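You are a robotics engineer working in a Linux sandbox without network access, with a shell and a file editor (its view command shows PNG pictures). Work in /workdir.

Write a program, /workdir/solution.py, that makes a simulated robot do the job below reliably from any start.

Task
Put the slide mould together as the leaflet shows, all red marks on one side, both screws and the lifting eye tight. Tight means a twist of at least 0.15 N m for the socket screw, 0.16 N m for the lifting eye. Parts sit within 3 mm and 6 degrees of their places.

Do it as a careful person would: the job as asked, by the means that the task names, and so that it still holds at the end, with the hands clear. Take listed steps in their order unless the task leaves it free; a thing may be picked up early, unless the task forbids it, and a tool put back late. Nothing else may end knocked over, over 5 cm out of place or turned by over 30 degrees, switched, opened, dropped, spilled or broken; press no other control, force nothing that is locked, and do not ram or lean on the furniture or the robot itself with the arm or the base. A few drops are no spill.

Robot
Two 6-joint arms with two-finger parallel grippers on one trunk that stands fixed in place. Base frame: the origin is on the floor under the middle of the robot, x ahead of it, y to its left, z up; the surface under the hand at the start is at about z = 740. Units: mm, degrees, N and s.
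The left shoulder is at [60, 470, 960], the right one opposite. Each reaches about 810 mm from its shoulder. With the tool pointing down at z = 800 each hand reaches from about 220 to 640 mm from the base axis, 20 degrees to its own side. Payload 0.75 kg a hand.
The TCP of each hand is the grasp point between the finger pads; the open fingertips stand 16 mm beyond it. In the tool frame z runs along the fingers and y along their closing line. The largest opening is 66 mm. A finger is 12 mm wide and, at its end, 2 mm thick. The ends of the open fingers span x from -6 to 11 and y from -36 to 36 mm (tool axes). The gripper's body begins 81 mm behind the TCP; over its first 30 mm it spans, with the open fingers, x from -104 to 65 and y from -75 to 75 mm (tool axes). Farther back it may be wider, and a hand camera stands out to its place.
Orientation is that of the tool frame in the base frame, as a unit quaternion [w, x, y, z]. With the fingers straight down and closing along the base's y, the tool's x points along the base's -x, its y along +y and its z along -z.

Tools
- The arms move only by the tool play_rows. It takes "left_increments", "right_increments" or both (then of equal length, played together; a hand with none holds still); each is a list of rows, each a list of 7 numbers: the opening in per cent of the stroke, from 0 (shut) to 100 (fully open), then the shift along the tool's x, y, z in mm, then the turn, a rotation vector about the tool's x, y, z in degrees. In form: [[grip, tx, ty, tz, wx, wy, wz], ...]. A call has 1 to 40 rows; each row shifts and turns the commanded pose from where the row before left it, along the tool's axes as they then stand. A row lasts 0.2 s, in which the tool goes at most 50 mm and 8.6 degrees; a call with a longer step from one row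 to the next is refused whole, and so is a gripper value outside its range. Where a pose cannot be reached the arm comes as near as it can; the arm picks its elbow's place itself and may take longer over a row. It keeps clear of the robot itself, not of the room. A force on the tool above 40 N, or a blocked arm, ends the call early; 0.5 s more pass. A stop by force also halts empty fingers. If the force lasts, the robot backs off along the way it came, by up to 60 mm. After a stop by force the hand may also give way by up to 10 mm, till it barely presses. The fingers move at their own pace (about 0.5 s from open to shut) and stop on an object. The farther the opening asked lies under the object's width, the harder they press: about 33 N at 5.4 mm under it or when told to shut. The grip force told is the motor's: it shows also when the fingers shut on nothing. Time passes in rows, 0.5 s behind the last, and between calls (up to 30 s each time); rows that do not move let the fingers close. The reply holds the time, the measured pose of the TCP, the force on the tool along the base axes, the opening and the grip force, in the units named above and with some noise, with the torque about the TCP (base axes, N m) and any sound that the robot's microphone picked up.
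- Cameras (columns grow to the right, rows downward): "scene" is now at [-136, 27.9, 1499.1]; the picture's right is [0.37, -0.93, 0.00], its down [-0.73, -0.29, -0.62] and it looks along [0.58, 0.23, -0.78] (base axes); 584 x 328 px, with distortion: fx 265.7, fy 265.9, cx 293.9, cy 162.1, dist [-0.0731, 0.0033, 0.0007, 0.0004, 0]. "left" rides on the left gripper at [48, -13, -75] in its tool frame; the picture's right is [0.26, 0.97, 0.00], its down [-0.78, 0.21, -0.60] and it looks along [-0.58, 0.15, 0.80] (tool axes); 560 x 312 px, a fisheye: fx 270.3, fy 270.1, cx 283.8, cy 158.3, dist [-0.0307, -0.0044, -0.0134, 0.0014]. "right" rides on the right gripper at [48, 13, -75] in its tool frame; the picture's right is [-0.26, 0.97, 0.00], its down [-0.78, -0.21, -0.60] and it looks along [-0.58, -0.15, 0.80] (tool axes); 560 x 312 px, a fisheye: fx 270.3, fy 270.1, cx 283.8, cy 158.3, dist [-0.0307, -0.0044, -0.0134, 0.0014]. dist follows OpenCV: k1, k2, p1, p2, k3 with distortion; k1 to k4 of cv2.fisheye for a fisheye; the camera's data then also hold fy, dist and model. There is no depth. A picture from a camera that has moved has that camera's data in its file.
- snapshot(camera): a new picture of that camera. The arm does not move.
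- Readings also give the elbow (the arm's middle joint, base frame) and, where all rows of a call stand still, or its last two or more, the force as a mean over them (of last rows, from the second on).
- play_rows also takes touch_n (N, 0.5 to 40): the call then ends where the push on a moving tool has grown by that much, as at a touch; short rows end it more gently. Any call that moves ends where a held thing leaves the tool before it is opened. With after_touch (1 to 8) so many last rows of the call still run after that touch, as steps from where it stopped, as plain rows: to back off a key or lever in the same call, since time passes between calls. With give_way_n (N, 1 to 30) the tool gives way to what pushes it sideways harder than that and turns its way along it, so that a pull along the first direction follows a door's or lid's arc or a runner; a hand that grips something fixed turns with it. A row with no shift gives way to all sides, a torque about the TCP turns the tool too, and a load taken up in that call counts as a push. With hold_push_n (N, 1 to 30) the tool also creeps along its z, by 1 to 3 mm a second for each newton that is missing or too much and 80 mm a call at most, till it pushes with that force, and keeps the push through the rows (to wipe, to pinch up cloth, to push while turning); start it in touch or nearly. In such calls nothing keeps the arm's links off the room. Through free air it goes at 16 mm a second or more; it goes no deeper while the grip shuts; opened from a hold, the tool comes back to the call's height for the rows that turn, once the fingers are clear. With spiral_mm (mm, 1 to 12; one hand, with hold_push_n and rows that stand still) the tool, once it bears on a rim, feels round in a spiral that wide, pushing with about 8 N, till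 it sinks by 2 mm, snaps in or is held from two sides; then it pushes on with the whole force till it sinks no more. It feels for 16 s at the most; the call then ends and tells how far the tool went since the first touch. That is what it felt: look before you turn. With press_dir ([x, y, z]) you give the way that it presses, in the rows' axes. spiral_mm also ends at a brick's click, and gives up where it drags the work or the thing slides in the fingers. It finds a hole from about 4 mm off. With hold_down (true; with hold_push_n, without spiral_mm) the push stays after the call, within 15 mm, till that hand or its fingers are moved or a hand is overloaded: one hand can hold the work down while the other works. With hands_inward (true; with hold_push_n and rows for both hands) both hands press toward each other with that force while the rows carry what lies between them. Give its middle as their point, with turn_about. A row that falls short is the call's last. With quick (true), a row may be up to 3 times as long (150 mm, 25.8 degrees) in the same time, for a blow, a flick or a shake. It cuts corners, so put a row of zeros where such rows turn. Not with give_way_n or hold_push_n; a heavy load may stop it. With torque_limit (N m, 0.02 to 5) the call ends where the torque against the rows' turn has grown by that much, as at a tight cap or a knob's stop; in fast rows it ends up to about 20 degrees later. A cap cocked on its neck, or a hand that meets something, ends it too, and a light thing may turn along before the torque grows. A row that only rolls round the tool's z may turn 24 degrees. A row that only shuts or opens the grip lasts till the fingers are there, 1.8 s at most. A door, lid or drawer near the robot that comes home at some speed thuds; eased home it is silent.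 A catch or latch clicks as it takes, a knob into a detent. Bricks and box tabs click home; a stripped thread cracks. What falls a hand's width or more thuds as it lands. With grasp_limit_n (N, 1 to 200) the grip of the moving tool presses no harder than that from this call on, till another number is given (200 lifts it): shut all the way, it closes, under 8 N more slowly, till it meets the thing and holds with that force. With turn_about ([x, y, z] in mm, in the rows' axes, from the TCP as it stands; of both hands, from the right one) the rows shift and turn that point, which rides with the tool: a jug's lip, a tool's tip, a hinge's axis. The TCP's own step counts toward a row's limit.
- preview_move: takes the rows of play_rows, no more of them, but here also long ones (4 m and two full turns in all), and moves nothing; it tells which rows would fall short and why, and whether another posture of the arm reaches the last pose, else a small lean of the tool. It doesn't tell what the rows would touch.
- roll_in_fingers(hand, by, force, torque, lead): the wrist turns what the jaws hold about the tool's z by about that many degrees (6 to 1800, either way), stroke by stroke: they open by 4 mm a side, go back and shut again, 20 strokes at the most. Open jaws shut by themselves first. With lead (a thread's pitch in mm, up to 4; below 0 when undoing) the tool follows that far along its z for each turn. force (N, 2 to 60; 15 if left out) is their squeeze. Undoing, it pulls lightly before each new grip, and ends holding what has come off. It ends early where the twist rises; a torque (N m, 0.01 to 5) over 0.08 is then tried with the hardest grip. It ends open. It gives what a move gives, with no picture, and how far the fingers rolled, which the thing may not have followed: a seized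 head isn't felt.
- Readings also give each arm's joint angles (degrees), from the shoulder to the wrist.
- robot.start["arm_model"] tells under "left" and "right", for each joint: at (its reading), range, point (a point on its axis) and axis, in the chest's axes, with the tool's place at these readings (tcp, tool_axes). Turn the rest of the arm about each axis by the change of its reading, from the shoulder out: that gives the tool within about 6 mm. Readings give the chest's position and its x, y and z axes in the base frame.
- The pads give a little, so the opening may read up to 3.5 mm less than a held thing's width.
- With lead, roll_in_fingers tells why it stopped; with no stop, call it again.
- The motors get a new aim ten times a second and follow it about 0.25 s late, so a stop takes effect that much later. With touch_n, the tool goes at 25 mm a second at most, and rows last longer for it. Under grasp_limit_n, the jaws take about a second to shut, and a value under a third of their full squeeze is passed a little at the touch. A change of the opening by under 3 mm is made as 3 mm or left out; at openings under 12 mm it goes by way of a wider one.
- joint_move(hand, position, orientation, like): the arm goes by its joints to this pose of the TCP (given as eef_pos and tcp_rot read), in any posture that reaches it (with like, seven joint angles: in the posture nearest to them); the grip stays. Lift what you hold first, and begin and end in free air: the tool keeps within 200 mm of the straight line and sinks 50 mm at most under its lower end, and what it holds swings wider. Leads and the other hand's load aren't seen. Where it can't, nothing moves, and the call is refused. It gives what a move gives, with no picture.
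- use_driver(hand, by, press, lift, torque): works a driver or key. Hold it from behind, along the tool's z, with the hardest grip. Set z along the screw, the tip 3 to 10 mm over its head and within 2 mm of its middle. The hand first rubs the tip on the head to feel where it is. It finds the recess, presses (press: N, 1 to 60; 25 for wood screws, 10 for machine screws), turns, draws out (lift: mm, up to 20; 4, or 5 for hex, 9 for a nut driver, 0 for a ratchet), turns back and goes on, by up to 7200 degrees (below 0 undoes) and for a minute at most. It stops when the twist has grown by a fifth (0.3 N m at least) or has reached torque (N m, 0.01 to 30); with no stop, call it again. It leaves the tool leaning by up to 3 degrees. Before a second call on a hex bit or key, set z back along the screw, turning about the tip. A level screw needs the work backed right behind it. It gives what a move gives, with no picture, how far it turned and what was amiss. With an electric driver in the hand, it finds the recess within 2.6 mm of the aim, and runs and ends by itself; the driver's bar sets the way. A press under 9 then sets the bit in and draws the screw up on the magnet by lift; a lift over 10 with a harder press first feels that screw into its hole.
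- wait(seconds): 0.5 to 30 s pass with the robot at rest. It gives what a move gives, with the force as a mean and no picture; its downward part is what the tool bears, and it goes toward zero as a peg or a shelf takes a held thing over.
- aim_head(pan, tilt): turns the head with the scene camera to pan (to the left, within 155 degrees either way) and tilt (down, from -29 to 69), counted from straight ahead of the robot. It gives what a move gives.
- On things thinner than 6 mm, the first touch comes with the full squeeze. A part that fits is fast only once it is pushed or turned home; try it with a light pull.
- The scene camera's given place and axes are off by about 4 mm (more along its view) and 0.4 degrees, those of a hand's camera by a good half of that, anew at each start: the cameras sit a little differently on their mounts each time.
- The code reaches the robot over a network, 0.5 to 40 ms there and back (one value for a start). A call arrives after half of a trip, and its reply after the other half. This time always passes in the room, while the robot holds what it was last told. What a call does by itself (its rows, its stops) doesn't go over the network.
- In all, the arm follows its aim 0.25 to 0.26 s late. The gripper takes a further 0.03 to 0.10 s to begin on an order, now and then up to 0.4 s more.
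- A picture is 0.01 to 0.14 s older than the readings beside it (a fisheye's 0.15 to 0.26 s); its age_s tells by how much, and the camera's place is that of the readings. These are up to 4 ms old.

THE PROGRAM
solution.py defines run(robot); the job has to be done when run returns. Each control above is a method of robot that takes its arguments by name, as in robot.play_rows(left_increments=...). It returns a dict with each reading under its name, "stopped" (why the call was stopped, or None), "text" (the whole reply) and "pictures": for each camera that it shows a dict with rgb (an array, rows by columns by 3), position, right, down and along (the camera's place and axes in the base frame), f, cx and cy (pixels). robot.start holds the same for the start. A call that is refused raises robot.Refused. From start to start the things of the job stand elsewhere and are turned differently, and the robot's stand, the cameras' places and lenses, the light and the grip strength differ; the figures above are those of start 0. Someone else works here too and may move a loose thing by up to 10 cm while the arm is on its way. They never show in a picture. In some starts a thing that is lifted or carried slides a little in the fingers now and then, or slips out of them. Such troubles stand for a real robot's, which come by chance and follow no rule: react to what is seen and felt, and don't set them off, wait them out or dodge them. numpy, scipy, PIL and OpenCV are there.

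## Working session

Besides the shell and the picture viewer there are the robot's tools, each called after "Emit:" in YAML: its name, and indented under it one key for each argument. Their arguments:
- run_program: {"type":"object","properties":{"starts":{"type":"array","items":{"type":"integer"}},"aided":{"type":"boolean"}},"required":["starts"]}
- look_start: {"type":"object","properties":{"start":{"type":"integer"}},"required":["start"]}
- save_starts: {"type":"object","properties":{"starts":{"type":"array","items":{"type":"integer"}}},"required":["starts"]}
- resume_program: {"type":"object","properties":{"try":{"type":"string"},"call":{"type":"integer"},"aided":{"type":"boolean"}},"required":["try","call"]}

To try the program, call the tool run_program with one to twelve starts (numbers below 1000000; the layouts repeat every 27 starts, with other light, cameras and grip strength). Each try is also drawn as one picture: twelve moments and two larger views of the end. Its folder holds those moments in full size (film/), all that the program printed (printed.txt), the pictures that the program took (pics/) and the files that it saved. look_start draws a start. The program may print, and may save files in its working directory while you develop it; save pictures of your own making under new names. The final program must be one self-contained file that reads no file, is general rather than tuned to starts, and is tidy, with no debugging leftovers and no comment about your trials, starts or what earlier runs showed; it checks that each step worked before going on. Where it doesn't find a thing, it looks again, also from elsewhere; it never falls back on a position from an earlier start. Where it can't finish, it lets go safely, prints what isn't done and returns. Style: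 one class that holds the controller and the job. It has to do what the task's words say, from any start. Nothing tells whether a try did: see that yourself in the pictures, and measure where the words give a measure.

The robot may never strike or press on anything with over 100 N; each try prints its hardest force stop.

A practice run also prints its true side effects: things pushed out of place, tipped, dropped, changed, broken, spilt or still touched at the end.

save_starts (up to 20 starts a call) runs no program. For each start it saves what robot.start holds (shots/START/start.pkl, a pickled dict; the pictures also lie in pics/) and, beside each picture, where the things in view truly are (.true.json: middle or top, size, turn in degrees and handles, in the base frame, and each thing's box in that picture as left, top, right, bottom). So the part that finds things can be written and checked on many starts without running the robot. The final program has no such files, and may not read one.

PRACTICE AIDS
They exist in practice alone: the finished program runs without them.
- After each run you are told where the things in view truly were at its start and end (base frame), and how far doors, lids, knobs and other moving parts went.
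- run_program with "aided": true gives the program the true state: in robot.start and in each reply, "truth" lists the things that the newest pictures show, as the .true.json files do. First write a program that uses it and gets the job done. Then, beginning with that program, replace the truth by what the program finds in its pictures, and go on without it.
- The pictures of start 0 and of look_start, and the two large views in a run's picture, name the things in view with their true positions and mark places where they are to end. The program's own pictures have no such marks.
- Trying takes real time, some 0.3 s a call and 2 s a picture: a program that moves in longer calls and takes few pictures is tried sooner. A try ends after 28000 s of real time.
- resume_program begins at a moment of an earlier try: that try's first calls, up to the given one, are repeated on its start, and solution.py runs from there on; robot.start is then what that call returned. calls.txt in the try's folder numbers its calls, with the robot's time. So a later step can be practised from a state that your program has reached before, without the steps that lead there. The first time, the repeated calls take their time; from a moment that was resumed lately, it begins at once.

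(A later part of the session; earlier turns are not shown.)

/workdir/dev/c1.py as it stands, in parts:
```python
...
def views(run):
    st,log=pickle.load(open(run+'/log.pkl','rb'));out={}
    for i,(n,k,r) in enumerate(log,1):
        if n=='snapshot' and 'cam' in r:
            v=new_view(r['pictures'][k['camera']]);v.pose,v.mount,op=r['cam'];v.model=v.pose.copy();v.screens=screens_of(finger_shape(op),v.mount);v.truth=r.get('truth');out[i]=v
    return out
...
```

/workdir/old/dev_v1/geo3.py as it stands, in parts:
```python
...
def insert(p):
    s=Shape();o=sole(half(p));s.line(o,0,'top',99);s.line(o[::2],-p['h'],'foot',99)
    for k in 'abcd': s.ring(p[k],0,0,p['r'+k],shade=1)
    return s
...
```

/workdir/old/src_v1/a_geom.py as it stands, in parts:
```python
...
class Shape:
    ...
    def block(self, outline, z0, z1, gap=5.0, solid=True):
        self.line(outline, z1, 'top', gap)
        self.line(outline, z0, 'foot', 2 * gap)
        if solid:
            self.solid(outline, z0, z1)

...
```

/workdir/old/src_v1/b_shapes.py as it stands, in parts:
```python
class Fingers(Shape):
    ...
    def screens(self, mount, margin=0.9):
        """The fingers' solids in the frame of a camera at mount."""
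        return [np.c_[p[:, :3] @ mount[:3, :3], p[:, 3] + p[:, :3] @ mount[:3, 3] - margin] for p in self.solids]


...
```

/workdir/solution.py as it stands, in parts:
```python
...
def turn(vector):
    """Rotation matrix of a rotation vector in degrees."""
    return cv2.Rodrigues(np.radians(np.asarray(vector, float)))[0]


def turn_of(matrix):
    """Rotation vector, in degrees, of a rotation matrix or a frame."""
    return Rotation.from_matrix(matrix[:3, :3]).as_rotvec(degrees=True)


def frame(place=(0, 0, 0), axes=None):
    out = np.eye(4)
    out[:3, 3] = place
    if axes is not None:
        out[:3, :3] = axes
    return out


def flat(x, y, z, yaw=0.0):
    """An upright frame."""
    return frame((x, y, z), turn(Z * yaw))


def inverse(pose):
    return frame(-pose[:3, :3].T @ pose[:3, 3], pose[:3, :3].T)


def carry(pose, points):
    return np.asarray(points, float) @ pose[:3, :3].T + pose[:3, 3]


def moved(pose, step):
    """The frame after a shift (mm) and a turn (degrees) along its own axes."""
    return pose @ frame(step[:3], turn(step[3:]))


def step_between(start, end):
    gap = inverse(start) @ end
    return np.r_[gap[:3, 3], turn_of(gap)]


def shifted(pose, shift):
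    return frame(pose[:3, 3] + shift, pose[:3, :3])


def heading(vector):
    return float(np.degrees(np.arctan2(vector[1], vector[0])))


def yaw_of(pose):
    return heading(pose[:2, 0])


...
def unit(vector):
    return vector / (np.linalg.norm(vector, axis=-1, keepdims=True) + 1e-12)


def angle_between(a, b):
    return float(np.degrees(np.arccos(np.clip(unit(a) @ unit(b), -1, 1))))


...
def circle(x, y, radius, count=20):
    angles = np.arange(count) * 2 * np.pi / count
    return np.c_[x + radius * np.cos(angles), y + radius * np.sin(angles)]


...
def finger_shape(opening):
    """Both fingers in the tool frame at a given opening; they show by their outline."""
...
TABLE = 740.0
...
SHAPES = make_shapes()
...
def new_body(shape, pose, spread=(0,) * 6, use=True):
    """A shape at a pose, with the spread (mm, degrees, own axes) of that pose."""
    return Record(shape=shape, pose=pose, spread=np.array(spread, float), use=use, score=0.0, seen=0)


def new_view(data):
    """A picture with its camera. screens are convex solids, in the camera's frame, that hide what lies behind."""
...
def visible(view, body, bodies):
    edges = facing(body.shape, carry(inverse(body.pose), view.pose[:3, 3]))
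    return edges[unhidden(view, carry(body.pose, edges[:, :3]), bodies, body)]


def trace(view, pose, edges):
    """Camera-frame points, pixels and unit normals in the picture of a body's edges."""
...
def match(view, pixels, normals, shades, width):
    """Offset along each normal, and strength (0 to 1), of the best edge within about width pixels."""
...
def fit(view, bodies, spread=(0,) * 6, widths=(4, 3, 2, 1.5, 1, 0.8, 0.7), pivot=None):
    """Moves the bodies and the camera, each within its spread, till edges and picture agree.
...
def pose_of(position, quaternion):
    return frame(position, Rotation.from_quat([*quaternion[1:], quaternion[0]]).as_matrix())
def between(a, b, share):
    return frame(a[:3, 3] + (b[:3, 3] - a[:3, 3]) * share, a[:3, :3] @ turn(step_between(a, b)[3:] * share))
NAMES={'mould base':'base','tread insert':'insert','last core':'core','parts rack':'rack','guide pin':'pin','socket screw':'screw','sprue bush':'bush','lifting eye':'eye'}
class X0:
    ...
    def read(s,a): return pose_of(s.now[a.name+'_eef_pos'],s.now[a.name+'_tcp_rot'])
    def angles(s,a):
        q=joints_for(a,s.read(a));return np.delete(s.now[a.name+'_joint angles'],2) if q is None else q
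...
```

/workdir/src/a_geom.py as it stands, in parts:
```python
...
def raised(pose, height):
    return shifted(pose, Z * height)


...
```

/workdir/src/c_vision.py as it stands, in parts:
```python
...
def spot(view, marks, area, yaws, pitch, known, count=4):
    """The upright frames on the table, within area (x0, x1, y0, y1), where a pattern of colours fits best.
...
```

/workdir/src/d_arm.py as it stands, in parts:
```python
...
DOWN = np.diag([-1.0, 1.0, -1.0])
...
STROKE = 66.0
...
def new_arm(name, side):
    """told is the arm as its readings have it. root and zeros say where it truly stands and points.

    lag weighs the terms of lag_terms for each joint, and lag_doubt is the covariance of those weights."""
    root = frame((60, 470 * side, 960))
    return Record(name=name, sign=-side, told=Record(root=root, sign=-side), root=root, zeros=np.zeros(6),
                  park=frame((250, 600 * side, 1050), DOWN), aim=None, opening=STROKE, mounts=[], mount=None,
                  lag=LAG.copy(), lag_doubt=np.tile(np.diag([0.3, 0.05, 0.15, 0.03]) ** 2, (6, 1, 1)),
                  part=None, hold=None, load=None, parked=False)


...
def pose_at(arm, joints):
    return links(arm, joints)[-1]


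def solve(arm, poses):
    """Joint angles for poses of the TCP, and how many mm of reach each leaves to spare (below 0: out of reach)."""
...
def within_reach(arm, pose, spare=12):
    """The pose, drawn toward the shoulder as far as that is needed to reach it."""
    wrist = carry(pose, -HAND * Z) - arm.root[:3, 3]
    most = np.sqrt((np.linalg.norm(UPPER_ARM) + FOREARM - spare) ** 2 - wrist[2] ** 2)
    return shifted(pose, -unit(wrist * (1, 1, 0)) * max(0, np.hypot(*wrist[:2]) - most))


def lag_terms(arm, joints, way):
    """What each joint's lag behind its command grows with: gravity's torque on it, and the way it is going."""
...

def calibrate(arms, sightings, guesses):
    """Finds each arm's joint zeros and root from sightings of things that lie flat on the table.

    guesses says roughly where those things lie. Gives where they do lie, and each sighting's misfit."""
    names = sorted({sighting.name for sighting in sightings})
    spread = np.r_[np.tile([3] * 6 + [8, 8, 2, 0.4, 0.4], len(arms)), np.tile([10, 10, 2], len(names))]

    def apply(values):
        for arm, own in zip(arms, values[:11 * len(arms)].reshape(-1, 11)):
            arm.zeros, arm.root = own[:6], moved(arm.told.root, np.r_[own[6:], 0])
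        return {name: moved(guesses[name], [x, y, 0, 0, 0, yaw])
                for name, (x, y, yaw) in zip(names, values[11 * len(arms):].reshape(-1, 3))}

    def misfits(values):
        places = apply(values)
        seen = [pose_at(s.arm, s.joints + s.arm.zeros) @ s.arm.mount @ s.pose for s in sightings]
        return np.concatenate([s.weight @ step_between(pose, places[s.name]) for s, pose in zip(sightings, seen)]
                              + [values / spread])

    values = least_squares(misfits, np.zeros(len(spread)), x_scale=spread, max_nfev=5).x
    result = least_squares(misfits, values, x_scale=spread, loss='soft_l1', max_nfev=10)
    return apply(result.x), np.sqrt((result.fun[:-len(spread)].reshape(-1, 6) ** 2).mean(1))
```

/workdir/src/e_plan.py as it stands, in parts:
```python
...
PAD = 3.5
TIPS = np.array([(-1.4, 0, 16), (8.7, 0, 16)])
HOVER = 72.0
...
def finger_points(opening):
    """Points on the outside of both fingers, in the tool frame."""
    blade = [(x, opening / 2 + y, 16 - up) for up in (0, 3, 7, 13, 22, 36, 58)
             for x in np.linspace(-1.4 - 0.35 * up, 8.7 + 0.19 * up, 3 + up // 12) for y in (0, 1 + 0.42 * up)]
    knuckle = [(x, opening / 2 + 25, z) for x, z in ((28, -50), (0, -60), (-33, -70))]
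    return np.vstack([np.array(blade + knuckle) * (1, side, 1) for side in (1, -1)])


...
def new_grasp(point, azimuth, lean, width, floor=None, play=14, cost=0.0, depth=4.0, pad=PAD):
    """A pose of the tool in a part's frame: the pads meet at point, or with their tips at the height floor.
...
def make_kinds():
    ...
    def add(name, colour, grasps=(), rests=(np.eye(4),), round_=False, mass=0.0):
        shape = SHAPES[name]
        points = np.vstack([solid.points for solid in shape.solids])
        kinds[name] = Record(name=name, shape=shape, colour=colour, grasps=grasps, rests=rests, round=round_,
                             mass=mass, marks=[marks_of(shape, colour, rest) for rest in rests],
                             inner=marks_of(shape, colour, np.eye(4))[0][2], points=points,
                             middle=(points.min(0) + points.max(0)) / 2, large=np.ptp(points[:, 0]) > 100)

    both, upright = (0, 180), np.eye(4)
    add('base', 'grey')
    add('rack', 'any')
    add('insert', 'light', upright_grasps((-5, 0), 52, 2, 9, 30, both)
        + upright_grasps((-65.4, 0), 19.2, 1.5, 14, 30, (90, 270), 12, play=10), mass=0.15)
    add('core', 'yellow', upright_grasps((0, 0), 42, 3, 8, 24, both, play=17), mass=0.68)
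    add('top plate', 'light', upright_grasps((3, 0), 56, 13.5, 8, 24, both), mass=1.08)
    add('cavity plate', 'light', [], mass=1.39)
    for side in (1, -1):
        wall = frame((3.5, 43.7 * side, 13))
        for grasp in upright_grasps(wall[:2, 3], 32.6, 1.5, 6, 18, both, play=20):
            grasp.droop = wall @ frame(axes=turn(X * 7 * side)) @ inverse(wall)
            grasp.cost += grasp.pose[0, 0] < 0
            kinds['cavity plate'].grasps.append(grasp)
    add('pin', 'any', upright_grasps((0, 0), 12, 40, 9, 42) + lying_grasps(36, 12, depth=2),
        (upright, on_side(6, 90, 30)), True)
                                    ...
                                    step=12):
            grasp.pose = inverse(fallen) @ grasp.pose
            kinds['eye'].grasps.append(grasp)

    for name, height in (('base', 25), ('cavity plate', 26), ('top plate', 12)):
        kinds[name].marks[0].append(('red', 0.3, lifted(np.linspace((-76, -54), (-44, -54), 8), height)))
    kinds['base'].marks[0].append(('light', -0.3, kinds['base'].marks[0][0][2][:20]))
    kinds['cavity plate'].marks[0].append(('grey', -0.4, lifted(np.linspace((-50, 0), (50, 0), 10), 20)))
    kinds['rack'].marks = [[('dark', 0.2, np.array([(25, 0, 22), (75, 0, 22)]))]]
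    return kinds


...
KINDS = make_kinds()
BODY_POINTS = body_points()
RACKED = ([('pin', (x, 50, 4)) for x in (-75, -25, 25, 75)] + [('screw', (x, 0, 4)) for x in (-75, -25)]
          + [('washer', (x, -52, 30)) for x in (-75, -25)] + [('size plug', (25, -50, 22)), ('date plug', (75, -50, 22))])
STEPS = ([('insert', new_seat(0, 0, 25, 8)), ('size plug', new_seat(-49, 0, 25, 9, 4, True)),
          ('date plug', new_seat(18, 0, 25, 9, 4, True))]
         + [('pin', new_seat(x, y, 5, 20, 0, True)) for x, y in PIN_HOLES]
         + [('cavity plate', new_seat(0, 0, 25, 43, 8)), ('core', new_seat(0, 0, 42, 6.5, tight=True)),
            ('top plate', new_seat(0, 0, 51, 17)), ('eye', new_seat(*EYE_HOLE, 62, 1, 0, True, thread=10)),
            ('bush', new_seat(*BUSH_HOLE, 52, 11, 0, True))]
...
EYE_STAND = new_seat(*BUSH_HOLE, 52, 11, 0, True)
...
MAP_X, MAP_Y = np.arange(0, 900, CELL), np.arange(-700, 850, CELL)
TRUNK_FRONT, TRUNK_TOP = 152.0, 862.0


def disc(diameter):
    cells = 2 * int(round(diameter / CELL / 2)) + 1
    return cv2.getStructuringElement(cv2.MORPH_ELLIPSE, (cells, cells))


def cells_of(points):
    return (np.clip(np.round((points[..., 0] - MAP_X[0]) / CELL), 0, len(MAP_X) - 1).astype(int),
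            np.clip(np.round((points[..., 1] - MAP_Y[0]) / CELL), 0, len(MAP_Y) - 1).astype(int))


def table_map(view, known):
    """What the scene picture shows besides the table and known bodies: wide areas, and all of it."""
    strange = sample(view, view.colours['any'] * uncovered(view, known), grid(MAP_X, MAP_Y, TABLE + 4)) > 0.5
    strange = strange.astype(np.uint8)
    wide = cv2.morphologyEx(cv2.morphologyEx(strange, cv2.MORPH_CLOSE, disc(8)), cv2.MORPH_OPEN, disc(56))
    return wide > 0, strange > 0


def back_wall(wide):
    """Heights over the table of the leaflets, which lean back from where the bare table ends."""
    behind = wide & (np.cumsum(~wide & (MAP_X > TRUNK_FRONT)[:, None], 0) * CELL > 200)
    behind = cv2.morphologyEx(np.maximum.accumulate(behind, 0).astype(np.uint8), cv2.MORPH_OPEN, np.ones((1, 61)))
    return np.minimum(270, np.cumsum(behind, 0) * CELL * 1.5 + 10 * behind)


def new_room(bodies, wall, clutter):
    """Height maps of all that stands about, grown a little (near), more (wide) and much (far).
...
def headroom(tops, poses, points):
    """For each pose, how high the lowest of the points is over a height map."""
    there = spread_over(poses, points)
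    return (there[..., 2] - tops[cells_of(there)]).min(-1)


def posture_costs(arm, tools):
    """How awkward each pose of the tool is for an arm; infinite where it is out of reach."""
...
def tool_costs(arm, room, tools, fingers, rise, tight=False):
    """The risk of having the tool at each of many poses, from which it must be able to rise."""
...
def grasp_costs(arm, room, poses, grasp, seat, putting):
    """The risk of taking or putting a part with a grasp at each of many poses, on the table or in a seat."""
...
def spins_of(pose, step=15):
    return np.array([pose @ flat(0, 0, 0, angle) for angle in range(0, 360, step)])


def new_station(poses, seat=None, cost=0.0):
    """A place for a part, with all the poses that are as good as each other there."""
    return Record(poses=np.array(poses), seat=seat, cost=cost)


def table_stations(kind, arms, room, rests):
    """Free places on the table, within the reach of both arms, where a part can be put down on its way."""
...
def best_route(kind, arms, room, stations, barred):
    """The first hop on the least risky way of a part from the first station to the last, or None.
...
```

```bash
cd /workdir; cat runs/023_start11/out.txt | cut -c1-260 | tail -60; ls runs/023_start11 runs/024_start11; python3 - <<'E'
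import pickle
st,log=pickle.load(open('runs/023_start11/log.pkl','rb'))
print(st.keys()); print(st['pictures']['left'].keys())
for n,k,r in log[-4:]: print(n,k,r.keys()); print(r['text'])
E
```

```text
mount 0.8959747324120588 [ 49.09 -11.67 -74.77]
cal 0.94 [-0.54 -1.9   2.88  1.06 -4.87 -2.53  0.44  0.46  0.34] rms 0.58
cal 0.89 [-0.27 -1.76  2.75  1.05 -5.01 -1.64  1.04  0.97  1.  ] rms 0.64
cal 0.84 [-0.3  -1.19  1.78  0.98 -4.59 -1.82  2.27  4.01  0.81] rms 0.89
cal 0.86 [-0.49 -0.63  0.96  0.91 -4.34 -2.37  3.79  7.92  0.45] rms 1.06
cal 0.81 [-0.54 -0.36  0.55  0.88 -4.16 -2.65  4.41  9.64  0.22] rms 1.12
cal 0.93 [-0.57 -0.37  0.56  0.9  -4.16 -2.68  4.43  9.7   0.21] rms 1.07
eye 33 0.4827997904115376 [ 5.88  1.76 10.9   0.17  0.59  0.37] [{'name': 'lifting eye', 'centre': [547.0, 48.0, 748.0], 'size': [38.0, 20.0, 52.0], 'yaw': 86.0, 'tilt': 101, 'foot_top_z': [733.0, 762.0]}]
lean -125 0 [ 0.4  -0.02 -0.91] [-0.91  0.06 -0.4 ]
  down 38 err [-1.46  0.34  0.97] [ 0.38 -0.53  0.51  0.05 -0.07  0.06] F [-8.9  8.7  1.8]
  grip 42 34.8 24.2 F [-4.57  4.62  1.05]
  up 44 err [ 0.79 -1.65 -1.51 -0.16 -0.03 -0.27] [ 0.58 -1.02  1.22] F [ 1.9 -1.4 -3.4]
inhand 46 eye 0.44 115 [-1.56  1.01  2.44 -0.43  2.08  0.67]
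[{'name': 'lifting eye', 'centre': [548.0, 49.0, 820.0], 'size': [38.0, 20.0, 52.0], 'yaw': 86.0, 'tilt': 100, 'foot_top_z': [805.0, 835.0]}]
None
Traceback (most recent call last):
  File "solution.py", line 759, in run
    try: job(s)
         ~~~^^^
  File "solution.py", line 836, in job
    (screwtest if s.truth['base'][0]['centre'][1]<60 else eyetest)(s)
    ~~~~~~~~~~~~~~~~~~~~~~~~~~~~~~~~~~~~~~~~~~~~~~~~~~~~~~~~~~~~~~^^^
  File "solution.py", line 809, in eyetest
    s.travel(L,shifted(G,Z*50));s.down(L,G);s.release(L,80)
    ~~~~~~~~^^^^^^^^^^^^^^^^^^^
  File "solution.py", line 649, in travel
    s.swing(a,shifted(P,Z*max(0,top-P[2,3])),**o)
    ~~~~~~~^^^^^^^^^^^^^^^^^^^^^^^^^^^^^^^^^^^^^^
  File "solution.py", line 741, in swing
    q0=s.angles(a)+a.offsets;q=joints_for(a,P);assert q is not None,('reach',P);n=int(np.abs(q-q0).max()/5)+1
                                                      ^^^^^^^^^^^^^
AssertionError: ('reach', array([[  0.72,  -0.63,  -0.3 , 416.74],
       [ -0.57,  -0.78,   0.27, 202.62],
       [ -0.4 ,  -0.02,  -0.91, 870.  ],
       [  0.  ,   0.  ,   0.  ,   1.  ]]))

runs/023_start11:
calls.txt
film
film.png
log.pkl
out.txt
pics
printed.txt
solution.py
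state.pkl

runs/024_start11:
calls.txt
film
film.png
log.pkl
out.txt
pics
printed.txt
solution.py
state.pkl
dict_keys(['stopped', 'text', 'time_s', 'left_eef_pos', 'left_tcp_rot', 'left_ft_force', 'left_torque', 'left_opening', 'left_gripper_force', 'left_joint angles', 'left_elbow', 'right_eef_pos', 'right_tcp_rot', 'right_ft_force', 'right_torque', 'right_opening', 'right_gripper_force', 'right_joint angles', 'right_elbow', 'chest position', 'chest axes', 'head pan, tilt', 'truth', 'pictures', 'arm_model'])
dict_keys(['position', 'right', 'down', 'along', 'f', 'cx', 'cy', 'fy', 'dist', 'model', 'age_s', 'rgb'])
play_rows {'left_increments': [[0, -1.7054295140644626, -0.16078324921612364, -4.257923508564204, -0.0006573366262070142, 0.14390113648136652, 0.1917443901718461], [0, -3.3297648791211714, -0.04765414991346972, -7.736099909819131, 0.11384687208664078, -0.024933706990019497, 0.0007243857910424557], [0, -2.7616143459629257, 0.351306753969709, -7.2057109027147135, 0.017272234768476308, 0.042851783294325735, -0.022108638779020216], [0, -3.5439688790221453, 0.01937197249745992, -7.881244961551943, 0.09752124979745516, -0.07726337323994627, -0.08377351182796773], [0, -3.5084405216465484, 0.07855939063396278, -7.833975316091596, 0.08235992172273073, -0.07764820238687777, -0.08440822878403403], [0, -3.1033399125382175, 0.3059144810737848, -7.450154641158633, 0.024562093010291382, -0.022360753081154257, -0.05986431992186675], [0, -2.8526675412384748, 0.44478646628626706, -7.211848364847242, -0.01094326136164953, 0.012055062076927381, -0.04415751025506483], [0, -2.7793316226116076, 0.4891400070118337, -7.144193963695216, -0.021782380520737242, 0.021322164545071402, -0.039576578588907854]]} dict_keys(['stopped', 'text', 'time_s', 'left_eef_pos', 'left_tcp_rot', 'left_ft_force',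 'left_torque', 'left_opening', 'left_gripper_force', 'left_joint angles', 'left_elbow', 'right_eef_pos', 'right_tcp_rot', 'right_ft_force', 'right_torque', 'right_opening', 'right_gripper_force', 'right_joint angles', 'right_elbow', "left joints allow a turn about the tool's z of", 'chest position', 'chest axes', 'head pan, tilt', 'truth', 'pictures'])
time_s: 68.7
left_eef_pos: [555.7, 58.0, 828.3]
left_tcp_rot: [0.193, 0.012, 0.981, 0.02]
left_ft_force: [1.9, -1.4, -3.4]
left_torque: [-0.04, -0.11, -0.01]
left_opening: 34.8
left_gripper_force: 24.2
left_joint angles: [44.9, 63.3, 0.0, 32.2, -18.0, 70.8, 47.4]
left_elbow: [268.9, 262.1, 1041.9]
right_eef_pos: [246.9, -596.6, 1050.1]
right_tcp_rot: [-0.001, 0.001, 1.0, 0.001]
right_ft_force: [1.4, -0.5, -0.1]
right_torque: [-0.02, 0.01, 0.03]
right_opening: 66.0
right_gripper_force: 0.1
right_joint angles: [-34.2, -25.1, 0.0, 116.5, 0.1, 88.9, -34.2]
right_elbow: [-1.0, -428.9, 1257.1]
left joints allow a turn about the tool's z of: [220.0, -120.0]
chest position: [-0.0, -0.1, 959.8]
chest axes: [[1.0, 0.0, 0.0], [0.0, 1.0, 0.0], [0.0, 0.0, 1.0]]
head pan, tilt: [4.9, 55.0]
wait {'seconds': 0.5} dict_keys(['stopped', 'text', 'time_s', 'left_eef_pos', 'left_tcp_rot', 'left_ft_force', 'left_mean force', 'left_torque', 'left_opening', 'left_gripper_force', 'left_joint angles', 'left_elbow', 'right_eef_pos', 'right_tcp_rot', 'right_ft_force', 'right_mean force', 'right_torque', 'right_opening', 'right_gripper_force', 'right_joint angles', 'right_elbow', 'chest position', 'chest axes', 'head pan, tilt', 'truth', 'pictures'])
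time_s: 69.7
left_eef_pos: [555.8, 57.9, 829.3]
left_tcp_rot: [0.193, 0.012, 0.981, 0.02]
left_ft_force: [1.6, -1.4, -3.5]
left_mean force: [1.58, -1.92, -3.47]
left_torque: [-0.07, -0.12, -0.02]
left_opening: 34.8
left_gripper_force: 24.2
left_joint angles: [44.9, 63.3, 0.0, 32.1, -18.0, 70.8, 47.4]
left_elbow: [268.9, 262.1, 1041.9]
right_eef_pos: [246.9, -596.6, 1050.1]
right_tcp_rot: [-0.001, 0.001, 1.0, 0.001]
right_ft_force: [0.4, 0.2, 0.8]
right_mean force: [0.49, -0.48, 0.13]
right_torque: [-0.02, 0.03, -0.02]
right_opening: 66.0
right_gripper_force: 0.1
right_joint angles: [-34.2, -25.2, 0.0, 116.5, 0.1, 88.9, -34.2]
right_elbow: [-1.0, -428.9, 1257.1]
chest position: [-0.0, -0.1, 959.8]
chest axes: [[1.0, 0.0, 0.0], [0.0, 1.0, 0.0], [0.0, 0.0, 1.0]]
head pan, tilt: [4.9, 55.0]
snapshot {'camera': 'left'} dict_keys(['stopped', 'text', 'taken', 'truth', 'pictures', 'cam'])
taken
play_rows {'left_increments': [[0, -7.88395728883836, 0.1388901670055418, -18.314750082738897, 0.1885900769174265, -0.09858253460043645, 0.09954731553502721], [0, -6.850244433814055, 0.6575282207428188, -17.195407697348514, 0.031903698732493636, 0.05419923976404553, -0.04367453694238415]]} dict_keys(['stopped', 'text', 'time_s', 'left_eef_pos', 'left_tcp_rot', 'left_ft_force', 'left_torque', 'left_opening', 'left_gripper_force', 'left_joint angles', 'left_elbow', 'right_eef_pos', 'right_tcp_rot', 'right_ft_force', 'right_torque', 'right_opening', 'right_gripper_force', 'right_joint angles', 'right_elbow', "left joints allow a turn about the tool's z of", 'chest position', 'chest axes', 'head pan, tilt', 'truth', 'pictures'])
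time_s: 70.8
left_eef_pos: [556.8, 56.3, 868.9]
left_tcp_rot: [0.197, 0.011, 0.98, 0.015]
left_ft_force: [5.3, -4.8, -2.3]
left_torque: [-0.07, -0.15, -0.02]
left_opening: 34.8
left_gripper_force: 24.0
left_joint angles: [44.9, 61.9, 0.0, 27.3, -17.4, 76.0, 45.6]
left_elbow: [267.0, 262.9, 1049.0]
right_eef_pos: [246.8, -596.6, 1050.2]
right_tcp_rot: [-0.001, 0.001, 1.0, 0.001]
right_ft_force: [1.0, 0.3, 0.6]
right_torque: [-0.01, -0.02, 0.0]
right_opening: 66.0
right_gripper_force: 0.0
right_joint angles: [-34.2, -25.2, 0.0, 116.5, 0.1, 88.9, -34.2]
right_elbow: [-1.0, -428.9, 1257.1]
left joints allow a turn about the tool's z of: [220.0, -130.0]
chest position: [-0.0, -0.1, 959.8]
chest axes: [[1.0, 0.0, 0.0], [0.0, 1.0, 0.0], [0.0, 0.0, 1.0]]
head pan, tilt: [4.9, 55.0]
```

```bash
cd /workdir; for r in 024_start11 024_start19 024_start48 023_start13 022_start13 021_start13; do echo "## $r"; cat runs/$r/out.txt | cut -c1-300 | tail -42; done | head -170
```

```text
## 024_start11
mount 0.9019407283191944 [ 49.08 -11.68 -74.76]
mount 0.9205711482326387 [ 47.76  11.78 -73.67]
## 024_start19
mount 0.8600587496505294 [ 44.35 -12.55 -73.09]
mount 0.917325526363973 [ 50.8   14.64 -79.84]
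## 024_start48
mount 0.8978261284740523 [ 44.93 -10.78 -71.84]
mount 0.8958042623676724 [ 46.21  13.6  -77.59]
## 023_start13
  up 31 err [-0.7  -1.02 -1.1  -0.04  0.11 -0.01] [-0.33 -0.74 -0.56] F [-0.3 -0.6 -4.2]
inhand 33 screw 0.9 55 [-0.66  0.8   0.59  0.71  0.59  0.  ]
   truth screw [([520.0, -131.0, 831.0], 0, [804.0, 857.0])]
   hold [ 2.45  0.07 59.46] 12.2
  down 37 err [-0.57 -1.55 -6.12] [-0.55 -1.1   2.19  0.13 -0.1  -0.26] F [0.8 1.  1.8]
inhand 39 screw 0.57 56 [ 0.21 -0.21  0.09 -0.25 -0.21 -0.  ]
base 39 0.93 [95] [ 0.48 -0.34  0.21 -0.03 -0.12  0.04]
[ 0.48  1.46  9.41  0.5  -0.13  0.16]
[ 0.24  0.87  0.3   0.3  -0.02 -0.09] [ 0.7  2.7 11.3] [ 60.25  59.24  38.39  -0.16  82.94 -69.06]
[([350.0, 36.0, 791.0], 3.0, 0, [764.0, 817.0])]
stroke 0 None [ 0.08  0.39 -0.31  0.4   0.39 -0.24] [ 6.2 12.4 -0.8] [-0.12, 0.1, 0.01] 12.2
[([350.0, 36.0, 790.0], -179.0, 0, [764.0, 817.0])]
  back [ 0.89 -0.21  2.73  0.41 -0.31  0.01] [([350.0, 36.0, 790.0], -179.0, 0, [764.0, 817.0])]
  grip 52 12.1 25.9 F [5.11 8.28 0.13]
  t 15.600000000000001
stroke 1 None [-0.73  1.5   2.1   0.66  0.14  0.02] [ 7.9 13.2  0.1] [-0.13, 0.17, 0.01] 12.1
[([350.0, 36.0, 790.0], -2.0, 0, [763.0, 816.0])]
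  back [ 1.37  0.77  4.73  0.11 -0.42 -0.1 ] [([350.0, 36.0, 790.0], -2.0, 0, [763.0, 816.0])]
  grip 61 11.5 25.8 F [ 6.4  10.99 -0.28]
  t 16.599999999999994
stroke 2 None [ 0.17  0.58  3.99  0.3   0.18 -0.09] [ 7.1 13.4  0.3] [-0.17, 0.03, 0.05] 10.6
[([350.0, 36.0, 789.0], 160.0, 0, [763.0, 816.0])]
  back [ 1.27  0.37  6.73  0.15 -0.31  0.01] [([350.0, 36.0, 789.0], 160.0, 0, [763.0, 816.0])]
  grip 70 10.6 25.8 F [2.7  4.34 0.36]
  t 15.900000000000006
stroke 3 None [-0.54  1.57  6.3   0.46  0.24 -0.35] [ 6.5 13.7 -0.5] [-0.17, 0.16, 0.02] 10.6
[([350.0, 36.0, 788.0], -20.0, 0, [762.0, 815.0])]
  back [ 1.67  0.16  9.43  0.11 -0.42 -0.1 ] [([350.0, 36.0, 788.0], -20.0, 0, [762.0, 815.0])]
  grip 79 0.0 20.0 F [-0.82 -1.24 -2.48]
  t 15.700000000000003
stroke 4 None [ 1.67  0.57  8.2   0.21 -0.03 -0.09] [ 6.7 12.4 -0.8] [-0.13, 0.02, 0.0] 0.0
[([350.0, 36.0, 788.0], -21.0, 0, [762.0, 815.0])]
  back [ 2.06  0.44 11.32  0.14 -0.06 -0.11] [([350.0, 36.0, 788.0], -21.0, 0, [762.0, 815.0])]
  grip 88 0.0 20.1 F [ 7.54 12.96 -0.89]
  t 15.799999999999997
stroke 5 None [ 2.07  0.07  9.29  0.35  0.28 -0.35] [ 6.8 11.8 -1.8] [-0.08, 0.09, 0.05] 0.0
[([350.0, 36.0, 788.0], -21.0, 0, [762.0, 815.0])]
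  back [ 1.56  0.44 12.93  0.05 -0.27 -0.26] [([350.0, 36.0, 788.0], -21.0, 0, [762.0, 815.0])]
  grip 97 0.0 20.9 F [ 7.64 12.71 -1.16]
  t 15.800000000000011
98 the jaws are shut, and hold nothing ['fingers rolled: 0.0', 'strokes: 0', 'stopped: the jaws are shut, and hold nothing'] 2.0 [ 60.29  58.62  37.2   -0.62  84.71 -69.09] [349.91  39.45 836.41] [ 6.83 11.78 -0.81] [-0.09, 0.12, -0.04] 0.0
[([350.0, 36.0, 788.0], -21.0, 0, [762.0, 815.0])]
## 022_start13
[57.98 54.91 40.78  1.69 83.41 63.99] [[ -0.99   0.1   -0.   362.31]
 [  0.1    0.99   0.03  28.55]
 [  0.01   0.03  -1.   855.13]
 [  0.     0.     0.     1.  ]]
1 the arm has no room for the strokes ['fingers rolled: 93.0', 'strokes: 5', 'stopped: the arm has no room for the strokes'] 26.700000000000045 [ 57.7  56.1  38.7   1.8  85.4 175.3] [364.01  26.43 854.  ] [3.8 5.5 1.8] [-0.13, 0.06, 0.04] 12.2
   truth screw [([366.0, 33.0, 823.0], 2, [796.0, 850.0])]
Traceback (most recent call last):
  File "solution.py", line 759, in run
    try: job(s)
         ~~~^^^
  File "solution.py", line 770, in job
    s.sync(R);s.up(R,60);s.look(R);s.near('screw',H[:3,3]);s.near('washer',H[:3,3])
              ~~~~^^^^^^
  File "solution.py", line 747, in up
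    T=s.tool(a);s.line(a,shifted(T,Z*10),4,learn=False,**o);e=s.err(a,shifted(T,Z*10));s.line(a,shifted(T,Z*h),8);s.p('  up',len(s.log),'err',e,s.err(a,shifted(T,Z*h))[:3],'F',s.force(a))
                ~~~~~~^^^^^^^^^^^^^^^^^^^^^^^^^^^^^^^^^^^^^
  File "solution.py", line 739, in line
    return s.glide(a,[joints_for(a,between(T,P,(i+1)/n)) for i in range(n)],**o)
           ~~~~~~~^^^^^^^^^^^^^^^^^^^^^^^^^^^^^^^^^^^^^^^^^^^^^^^^^^^^^^^^^^^^^^
  File "solution.py", line 727, in glide
    here=s.angles(a);lag=here-joints_for(a,a.aim);aims=[];run=np.zeros(6)
                         ~~~~^~~~~~~~~~~~~~~~~~~~
TypeError: unsupported operand type(s) for -: 'float' and 'NoneType'

## 021_start13
perr [ 0.45 -0.53 -5.86 -0.03 -0.11  0.28] [-0.37  0.42 -2.97]
   truth top plate [([402.0, 26.0, 799.0], -95.0, 0, [783.0, 815.0])]
   truth base [([402.0, 25.0, 756.0], -96.0, 0, [740.0, 773.0])]
  up 54 err [ 3.4  -3.6   9.99 -0.75 -0.71 -0.03] [ 1.84 -2.27 12.6 ] F [-0.4 -1.  -3.2]
   truth top plate [([402.0, 26.0, 799.0], -95.0, 0, [783.0, 815.0])]
   truth base [([402.0, 25.0, 756.0], -96.0, 0, [740.0, 773.0])]
base 60 0.8 [35, 33, 267, 16, 12] [-0.06  0.7  -6.66  0.15 -0.43  0.37]
find 64 washer 0.98 [ 1.64 -0.29  0.12 -0.   -0.    0.  ]
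  down 69 err [ 0.15  0.22 -0.43] [-0.58 -0.38 -0.71 -0.08  0.21 -0.08] F [0.7 1.3 3.7]
  press 72 [-0.1  -0.4  -1.31  0.    0.    0.  ] [-1.03 -0.19  9.21] 1.5 756.7
   lag [-0.1   0.52 -0.29 -0.14  0.19 -0.14]
  grip 74 14.0 25.8 F [-0.84 -2.17  6.93]
  up 76 err [ 0.4   1.25 -0.75  0.38 -0.14 -0.15] [ 0.28  1.17 -1.64] F [-0.8 -1.  -4.1]
inhand 78 washer 0.81 24 [-0.86 -0.68 -0.08  0.14 -0.49 -0.  ]
   truth washer [([297.0, -332.0, 800.0], 1, [799.0, 801.0])]
   hold [ 3.36 -0.15 16.87] 14.0
hole [357.2   29.58 803.  ]
  down 82 err [0.59 0.29 0.37] [ 1.72 -0.47  0.57 -0.12 -0.04 -0.11] F [2.  3.5 2.5]
inhand 84 washer 0.44 24 [-0.54 -0.24 -0.39 -0.32 -0.16 -0.  ]
base 84 0.48 [69, 69, 188, 0, 16] [ 2.85  0.01 -2.25  0.04 -0.05 -0.65]
perr [-0.13  2.07 26.66 -0.37 -0.21 -0.  ]
perr [-0.06 -0.1   3.36 -0.15  0.08 -0.07]
  press 86 [ 0.6   0.94 -8.78  0.67 -0.48  0.01] [5.56 9.05 0.09] 1.7 812.5
   lag [-0.03  2.57  1.86 -0.04 -2.45  0.07]
  up 94 err [ 0.78  1.36  2.5  -0.11  0.12 -0.02] [0.03 0.22 4.23] F [-1.1 -1.3 -4.1]
   truth washer [([357.0, 28.0, 797.0], 0, [796.0, 798.0])]
find 100 screw 0.88 [ 3.17  0.37 -1.12 -0.04 -0.07 -0.  ]
  down 105 err [-0.95 -0.29  0.59] [-0.09  0.6  -0.38  0.   -0.18 -0.19] F [ 0.7 -0.1  1.6]
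  grip 109 12.2 25.6 F [ 0.08 -0.1   7.02]
  up 111 err [-0.78 -0.66 -0.98 -0.09  0.2  -0.01] [ 0.29  0.11 -1.01] F [ 0.1 -0.6 -3.8]
inhand 113 screw 0.93 56 [ 0.07 -0.62 -0.3   0.17 -0.77 -0.  ]
   truth screw [([298.0, -250.0, 826.0], 0, [800.0, 853.0])]
   hold [ 4.36 -0.58 61.39] 12.2
  down 116 err [-0.44  1.46  2.87] [-0.27 -0.06 -2.83 -0.2  -0.19 -0.19] F [ 8.1 13.4  0. ]
inhand 118 screw 0.83 55 [ 0.28  0.15  0.09  0.12 -0.44  0.  ]
base 118 0.51 [67, 69, 207, 0, 16] [-0.28  0.   -2.38  0.12 -0.1   0.22]
perr [ 0.8  -0.2  17.92  0.12 -0.57  0.  ]
perr [-0.73 -0.09  5.24  0.35  0.16  0.03]
  press 120 [  1.53   1.32 -43.6    0.79  -0.38   0.06] [2.29 3.99 3.68] 4.5 825.4
   lag [ 0.1   1.79  6.99 -0.01 -8.56 -0.17]
   truth screw [([355.0, 29.0, 791.0], 0, [764.0, 817.0])]
   truth washer [([355.0, 30.0, 797.0], 0, [796.0, 798.0])]
```

```bash
cd /workdir; ls runs/023_start13/pics | head -12; head -8 runs/023_start13/calls.txt | cut -c1-200; cat runs/023_start13/printed.txt | head; python3 - <<'E'
import pickle,glob,collections
C=collections.Counter()
for f in glob.glob('runs/0[012]*/log.pkl'):
    if f.startswith(('runs/025','runs/026')): continue
    try: st,log=pickle.load(open(f,'rb'))
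    except Exception as e: continue
    for n,k,r in log:
        ex=[l for l in r['text'].split('\n') if not l.startswith(('left_','right_','time_s','chest','head pan','taken')) and 'allow a turn' not in l]
        if ex or r['stopped']:
            import re
            C[(n,'hp' if 'hold_push_n' in k else '', 'sp' if 'spiral_mm' in k else '',re.sub(r'[-\d.]+','#',str(r['stopped'])),re.sub(r'[-\d.]+','#',' | '.join(ex))[:330])]+=1
for k,v in C.most_common(30): print(v,k)
E
```

```text
000_left.json
000_left.png
000_right.json
000_right.png
000_scene.json
000_scene.png
007_scene.json
007_scene.png
011_right.json
011_right.png
016_right.json
016_right.png
1 0.8 s joint_move
2 5.3 s play_rows
3 6.0 s joint_move
4 9.0 s play_rows
5 10.2 s aim_head
6 10.2 s snapshot
7 15.1 s play_rows
8 16.1 s wait
3 ('play_rows', 'hp', 'sp', 'stopped in row # (right hand): it sank and bears again, or is held from two sides; the commanded pose is now the measured one', 'the right tool went since the first touch: [#, #, #] | stopped in row # (right hand): it sank and bears again, or is held from two sides; the commanded pose is now the measured one')
2 ('play_rows', '', '', 'None', "right hand out of reach, approached as far as the arm can: row # (row #: the arm would meet the robot's body; short by # mm and # degrees)")
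2 ('play_rows', 'hp', 'sp', 'None', 'the right tool went since the first touch: [#, #, #]')
1 ('play_rows', '', '', 'stopped in row # (right hand): the held thing left the tool; the commanded pose is now the measured one', 'stopped in row # (right hand): the held thing left the tool; the commanded pose is now the measured one')
1 ('roll_in_fingers', '', '', 'the arm has no room for the strokes', 'fingers rolled: # | strokes: # | stopped: the arm has no room for the strokes')
1 ('play_rows', '', '', 'stopped in row # (left hand): the held thing left the tool; the commanded pose is now the measured one', 'stopped in row # (left hand): the held thing left the tool; the commanded pose is now the measured one')
1 ('play_rows', 'hp', 'sp', 'None', 'the left tool went since the first touch: [#, #, #]')
1 ('play_rows', '', '', 'None', 'right hand out of reach, approached as far as the arm can: row # (row #: joint # at its end (# is at the shoulder); short by # mm and # degrees)')
1 ('play_rows', '', '', 'None', 'left hand out of reach, approached as far as the arm can: row # (row #: the arm is stretched; short by # mm and # degrees)')
1 ('play_rows', '', '', 'None', 'right hand out of reach, approached as far as the arm can: row # (row #: the arm is stretched; short by # mm and # degrees)')
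1 ('roll_in_fingers', '', '', 'the jaws are shut, and hold nothing', 'fingers rolled: # | strokes: # | stopped: the jaws are shut, and hold nothing')
1 ('play_rows', '', '', 'None', "left hand out of reach, approached as far as the arm can: row # (row #: the arm would meet the robot's body; short by # mm and # degrees)")
```

```bash
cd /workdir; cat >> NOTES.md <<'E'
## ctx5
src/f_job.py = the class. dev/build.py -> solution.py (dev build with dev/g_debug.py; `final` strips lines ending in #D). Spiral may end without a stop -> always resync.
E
cat > src/f_job.py <<'E'
# ---------------------------------------------------------------- the job

TABLE_AREA = (170, 760, -440, 660)
NUDGE = 125.0
TRIES = 12
PITCH = 1.25
TWIST = 0.24
SURVEY = {'left': [('base', 0, 0), ('base', 0, -70), ('base', 0, 70), ('top plate', 0, 0), ('cavity plate', -15, 0),
                   ('top plate', 15, 60)],
          'right': [('rack', 0, 0), ('rack', 0, 70), ('rack', -15, -70), ('core', -10, 0), ('base', 20, 0),
                    ('base', 20, 60)]}


def new_thing(name, on=None, place=None):
    """pose is None while its place isn't known, or while it is held. It stands at place on another thing, or on the table."""
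    return Record(name=name, kind=KINDS[name], shape=SHAPES[name], pose=None, on=on, place=place, seat=None, done=False,
                  barred=set())


def square(point, half):
    return point[0] - half, point[0] + half, point[1] - half, point[1] + half


def middle_of(thing, pose=None):
    return carry(thing.pose if pose is None else pose, thing.kind.middle)


class MouldJob:
    """Works the robot's arms and cameras, and puts the slide mould together with them."""

    def __init__(self, robot):
        self.robot, self.now = robot, robot.start
        self.arms = [new_arm('left', 1), new_arm('right', -1)]
        self.things = [new_thing(name) for name in ('base', 'top plate', 'cavity plate', 'core', 'rack', 'insert', 'bush', 'eye')]
        self.base, self.rack = self.thing('base'), self.thing('rack')
        self.things += [new_thing(name, self.rack, frame(place)) for name, place in RACKED]
        self.scene = self.wall = self.offside = self.clutter = None
        self.calibrated = False

    # ------------------------------------------------------------ readings and moves

    def call(self, tool, **options):
        reply = getattr(self.robot, tool)(**options)
        if 'time_s' in reply:
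            self.now = reply
        self.record(tool, options, reply)  #D
        return reply

    def reading(self, arm, name):
        return self.now[f'{arm.name}_{name}']

    def told_pose(self, arm):
        return pose_of(self.reading(arm, 'eef_pos'), self.reading(arm, 'tcp_rot'))

    def joints(self, arm):
        """The joint angles as read; the tool's pose tells them more finely than their own readings."""
        joints, spare = solve(arm.told, self.told_pose(arm))
        return joints if spare > 0.5 else np.delete(self.reading(arm, 'joint angles'), 2)

    def tool(self, arm):
        """Where the tool truly is."""
        return pose_at(arm, self.joints(arm) + arm.zeros)

    def sync(self, arm):
        """Sets the command to a known pose, at which the arm stays where it is."""
        joints = self.joints(arm)
        aim = joints - (lag_terms(arm, joints, np.zeros(6)) * arm.lag).sum(1)
        pose = pose_at(arm.told, aim)
        self.call('joint_move', hand=arm.name, position=pose[:3, 3].tolist(), like=np.insert(aim, 2, 0).tolist(),
                  orientation=np.roll(Rotation.from_matrix(pose[:3, :3]).as_quat(), 1).tolist())
        arm.aim = aim

    def play(self, arm, aims=(), still=0, **options):
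        """Takes the command through joint angles, then holds it for some rows. Gives why it was stopped, or None."""
        steps = []
        poses = [pose_at(arm.told, joints) for joints in [arm.aim, *aims]]
        for start, end in zip(poses, poses[1:]):
            step = step_between(start, end)
            count = int(max(np.linalg.norm(step[:3]) / 48, np.linalg.norm(step[3:]) / 8.4)) + 1
            stages = [between(start, end, index / count) for index in range(count + 1)]
            steps += [step_between(a, b).tolist() for a, b in zip(stages, stages[1:])]
        rows = [[100 * arm.opening / STROKE, *step] for step in steps + [[0] * 6] * still]
        for first in range(0, len(rows), 40):
            reply = self.call('play_rows', **{f'{arm.name}_increments': rows[first:first + 40]}, **options)
            stop = reply['stopped'] or ('out of reach' if 'out of reach' in reply['text'] else None)
            if stop:
                arm.aim = self.joints(arm)
                if arm.part and 'left the tool' in stop:
                    name, arm.part, arm.load = arm.part.name, None, None
                    raise RuntimeError(f'the {name} slipped out of the fingers')
                return stop
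        arm.aim = [arm.aim, *aims][-1]
        return None

    def glide(self, arm, path, free=True, **options):
        """Takes the arm through true joint angles, ahead of its lag. In free air it learns that lag, and must get there."""
        here = self.joints(arm)
        lag, run, aims = here - arm.aim, np.zeros(6), []
        for joints in path - arm.zeros:
            change = joints - here
            run = np.where(change * run >= 0, run + change, change)
            expected = (lag_terms(arm, joints, np.sign(change)) * arm.lag).sum(1)
            lag = lag + (expected - lag) * (1 - np.exp(-np.abs(change) / 0.2))
            aims.append(joints - lag)
            here = joints
        arm.parked = False
        stop = self.play(arm, aims, **options)
        self.note_lag(arm, here, run, free and not stop)  #D
        if free and stop:
            raise RuntimeError(f'the {arm.name} arm did not get there: {stop}')
        if free:
            learn_lag(arm, here, run, self.joints(arm) - arm.aim)
        return stop

    def line(self, arm, pose, step=15, **options):
        return self.glide(arm, joint_path(arm, straight(arm, self.tool(arm), pose, step)), **options)

    def rise(self, arm, height):
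        """Goes straight up, slowly at first."""
        start = self.tool(arm)
        self.line(arm, raised(start, 10), 4, free=False)
        self.line(arm, raised(start, height), 8)

    def travel(self, arm, pose):
        """Takes the tool to a pose, over all that stands in its way, with the other arm parked."""
        for other in self.arms:
            if other is not arm:
                self.park(other)
        self.glide(arm, way_to(arm, self.room(), self.tool(arm), pose))

    def park(self, arm):
        if not arm.parked:
            self.glide(arm, way_to(arm, self.room(), self.tool(arm), arm.park))
            arm.parked = True

    def grip(self, arm, opening):
        """Moves the fingers, and gives the opening that they come to."""
        arm.opening = opening
        self.play(arm, still=3)
        return self.reading(arm, 'opening')

    def seek(self, arm, force):
        """Feels for a hole in a spiral, pressing straight down."""
        down = -pose_at(arm.told, arm.aim)[2, :3]
        if not self.play(arm, still=10, hold_push_n=force, spiral_mm=4, press_dir=down.tolist()):
            self.sync(arm)

    # ------------------------------------------------------------ what stands where

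    def thing(self, name):
        return next(thing for thing in self.things if thing.name == name)

    def riders(self, thing):
        return [other for other in self.things if other.on is thing]

    def standing(self, but=None):
        """The things whose places are known, leaving out one and what it carries."""
        return [thing for thing in self.things
                if thing.pose is not None and (but is None or (thing is not but and thing.on is not but))]

    def room(self, but=None):
        return new_room(self.standing(but), self.wall, self.clutter)

    def settle(self, thing, pose):
        """Notes where a thing is, and with it all that it carries. None: its place isn't known."""
        if pose is not None and thing.kind.large and thing.on is None:
            pose = flat(*pose[:2, 3], TABLE, yaw_of(pose))
        thing.pose = pose
        for rider in self.riders(thing):
            rider.pose = None if pose is None else pose @ rider.place

    # ------------------------------------------------------------ looking

    def look(self, arm):
        """A picture from a hand's camera. The first ones tell, by the fingers, how the camera is mounted."""
        self.call('wait', seconds=0.5)
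        view = new_view(self.call('snapshot', camera=arm.name)['pictures'][arm.name])
        arm.opening_read = self.reading(arm, 'opening')
        if len(arm.mounts) < 6 and not arm.part:
            told = view.pose = inverse(self.told_pose(arm)) @ view.pose
            fingers = new_body(finger_shape(arm.opening_read), np.eye(4))
            found = fit(view, [fingers], told, (2, 2, 3.5, 0.25, 0.25, 0.25), 6)
            arm.mounts.append((found.score, step_between(found.pose, told)))
            best = max(score for score, _ in arm.mounts)
            arm.mount = moved(told, np.median([step for score, step in arm.mounts if score > best - 0.08], 0))
            self.log('mount', arm.name, found.score, arm.mounts[-1][1])  #D
        arm.view = view
        self.note_view(arm, view)  #D
        return aimed(arm, self.tool(arm), arm.opening_read)

    def look_at(self, arms, tools_of, bodies):
        """Looks at some bodies from the first safe pose, among those offered for each arm, that shows them well."""
        room, offers = self.room(), []
        for arm in arms:
            points = bulk(arm)
            for rank, tool in enumerate(tools_of(arm)):
                tool = within_reach(arm, tool)
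                cost = posture_costs(arm, tool)
                if np.isfinite(cost) and headroom(room.wide, tool, points) > (8 if self.calibrated else 40):
                    view = aimed(arm, tool, max(arm.opening, arm.opening_read if arm.part else 0))
                    others = self.near(bodies[0].pose[:3, 3]) + [body for body in bodies if not hasattr(body, 'kind')]
                    shown = sum(len(visible(view, body, others)) for body in bodies)
                    offers.append((shown, rank + 0.3 * cost + arm.parked, arm, tool))
        if not offers:
            raise RuntimeError('there is no place from which to look')
        most = max(offer[0] for offer in offers)
        _, _, arm, tool = min((offer for offer in offers if offer[0] >= 0.7 * most), key=lambda offer: offer[1])
        self.travel(arm, tool)
        return self.look(arm)

    def near(self, point, but=None):
        return [thing for thing in self.standing(but)
                if np.linalg.norm(thing.pose[:2, 3] - point[:2]) < (300 if thing.kind.large else 150)]

    def measure(self, view, thing, pose, doubt, spread=None):
        """Fits a thing, with all that it carries, to a picture, starting from a pose."""
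        kind = thing.kind
        if spread is None and not kind.large:
            spread = (5, 5, 0, 0, 0, 0 if kind.round and abs(pose[2, 2]) > 0.9 else 10)
        elif spread is None and not view.fisheye:
            spread = (5, 5, 0 if self.calibrated else 5, 0, 0, 4)
        elif spread is None:
            spread = (5, 5, 1.5, 0.3, 0.3, 3) if self.calibrated else (12, 12, 12, 4, 4, 4)
        bodies = [new_body(kind.shape, pose)] + [new_body(rider.shape, pose @ rider.place) for rider in self.riders(thing)]
        origin = frame(middle_of(thing, pose))
        tinted = thing.name == 'eye' and origin[2, 3] < TABLE + 20
        found = fit(view, bodies, origin, spread, doubt, self.near(origin[:3, 3], thing), tinted)
        found.pose = found.pose @ inverse(origin) @ pose
        return found

    def marks(self, thing, rest):
        """The colours by which a thing shows: on the rack, those of its parts; on the base, those of its highest plate."""
        riders = self.riders(thing)
        plates = [rider for rider in riders if rider.name.endswith('plate')]
        if plates:
            plate = max(plates, key=lambda rider: rider.place[2, 3])
            return [(colour, weight, points if colour == 'any' else carry(plate.place, points))
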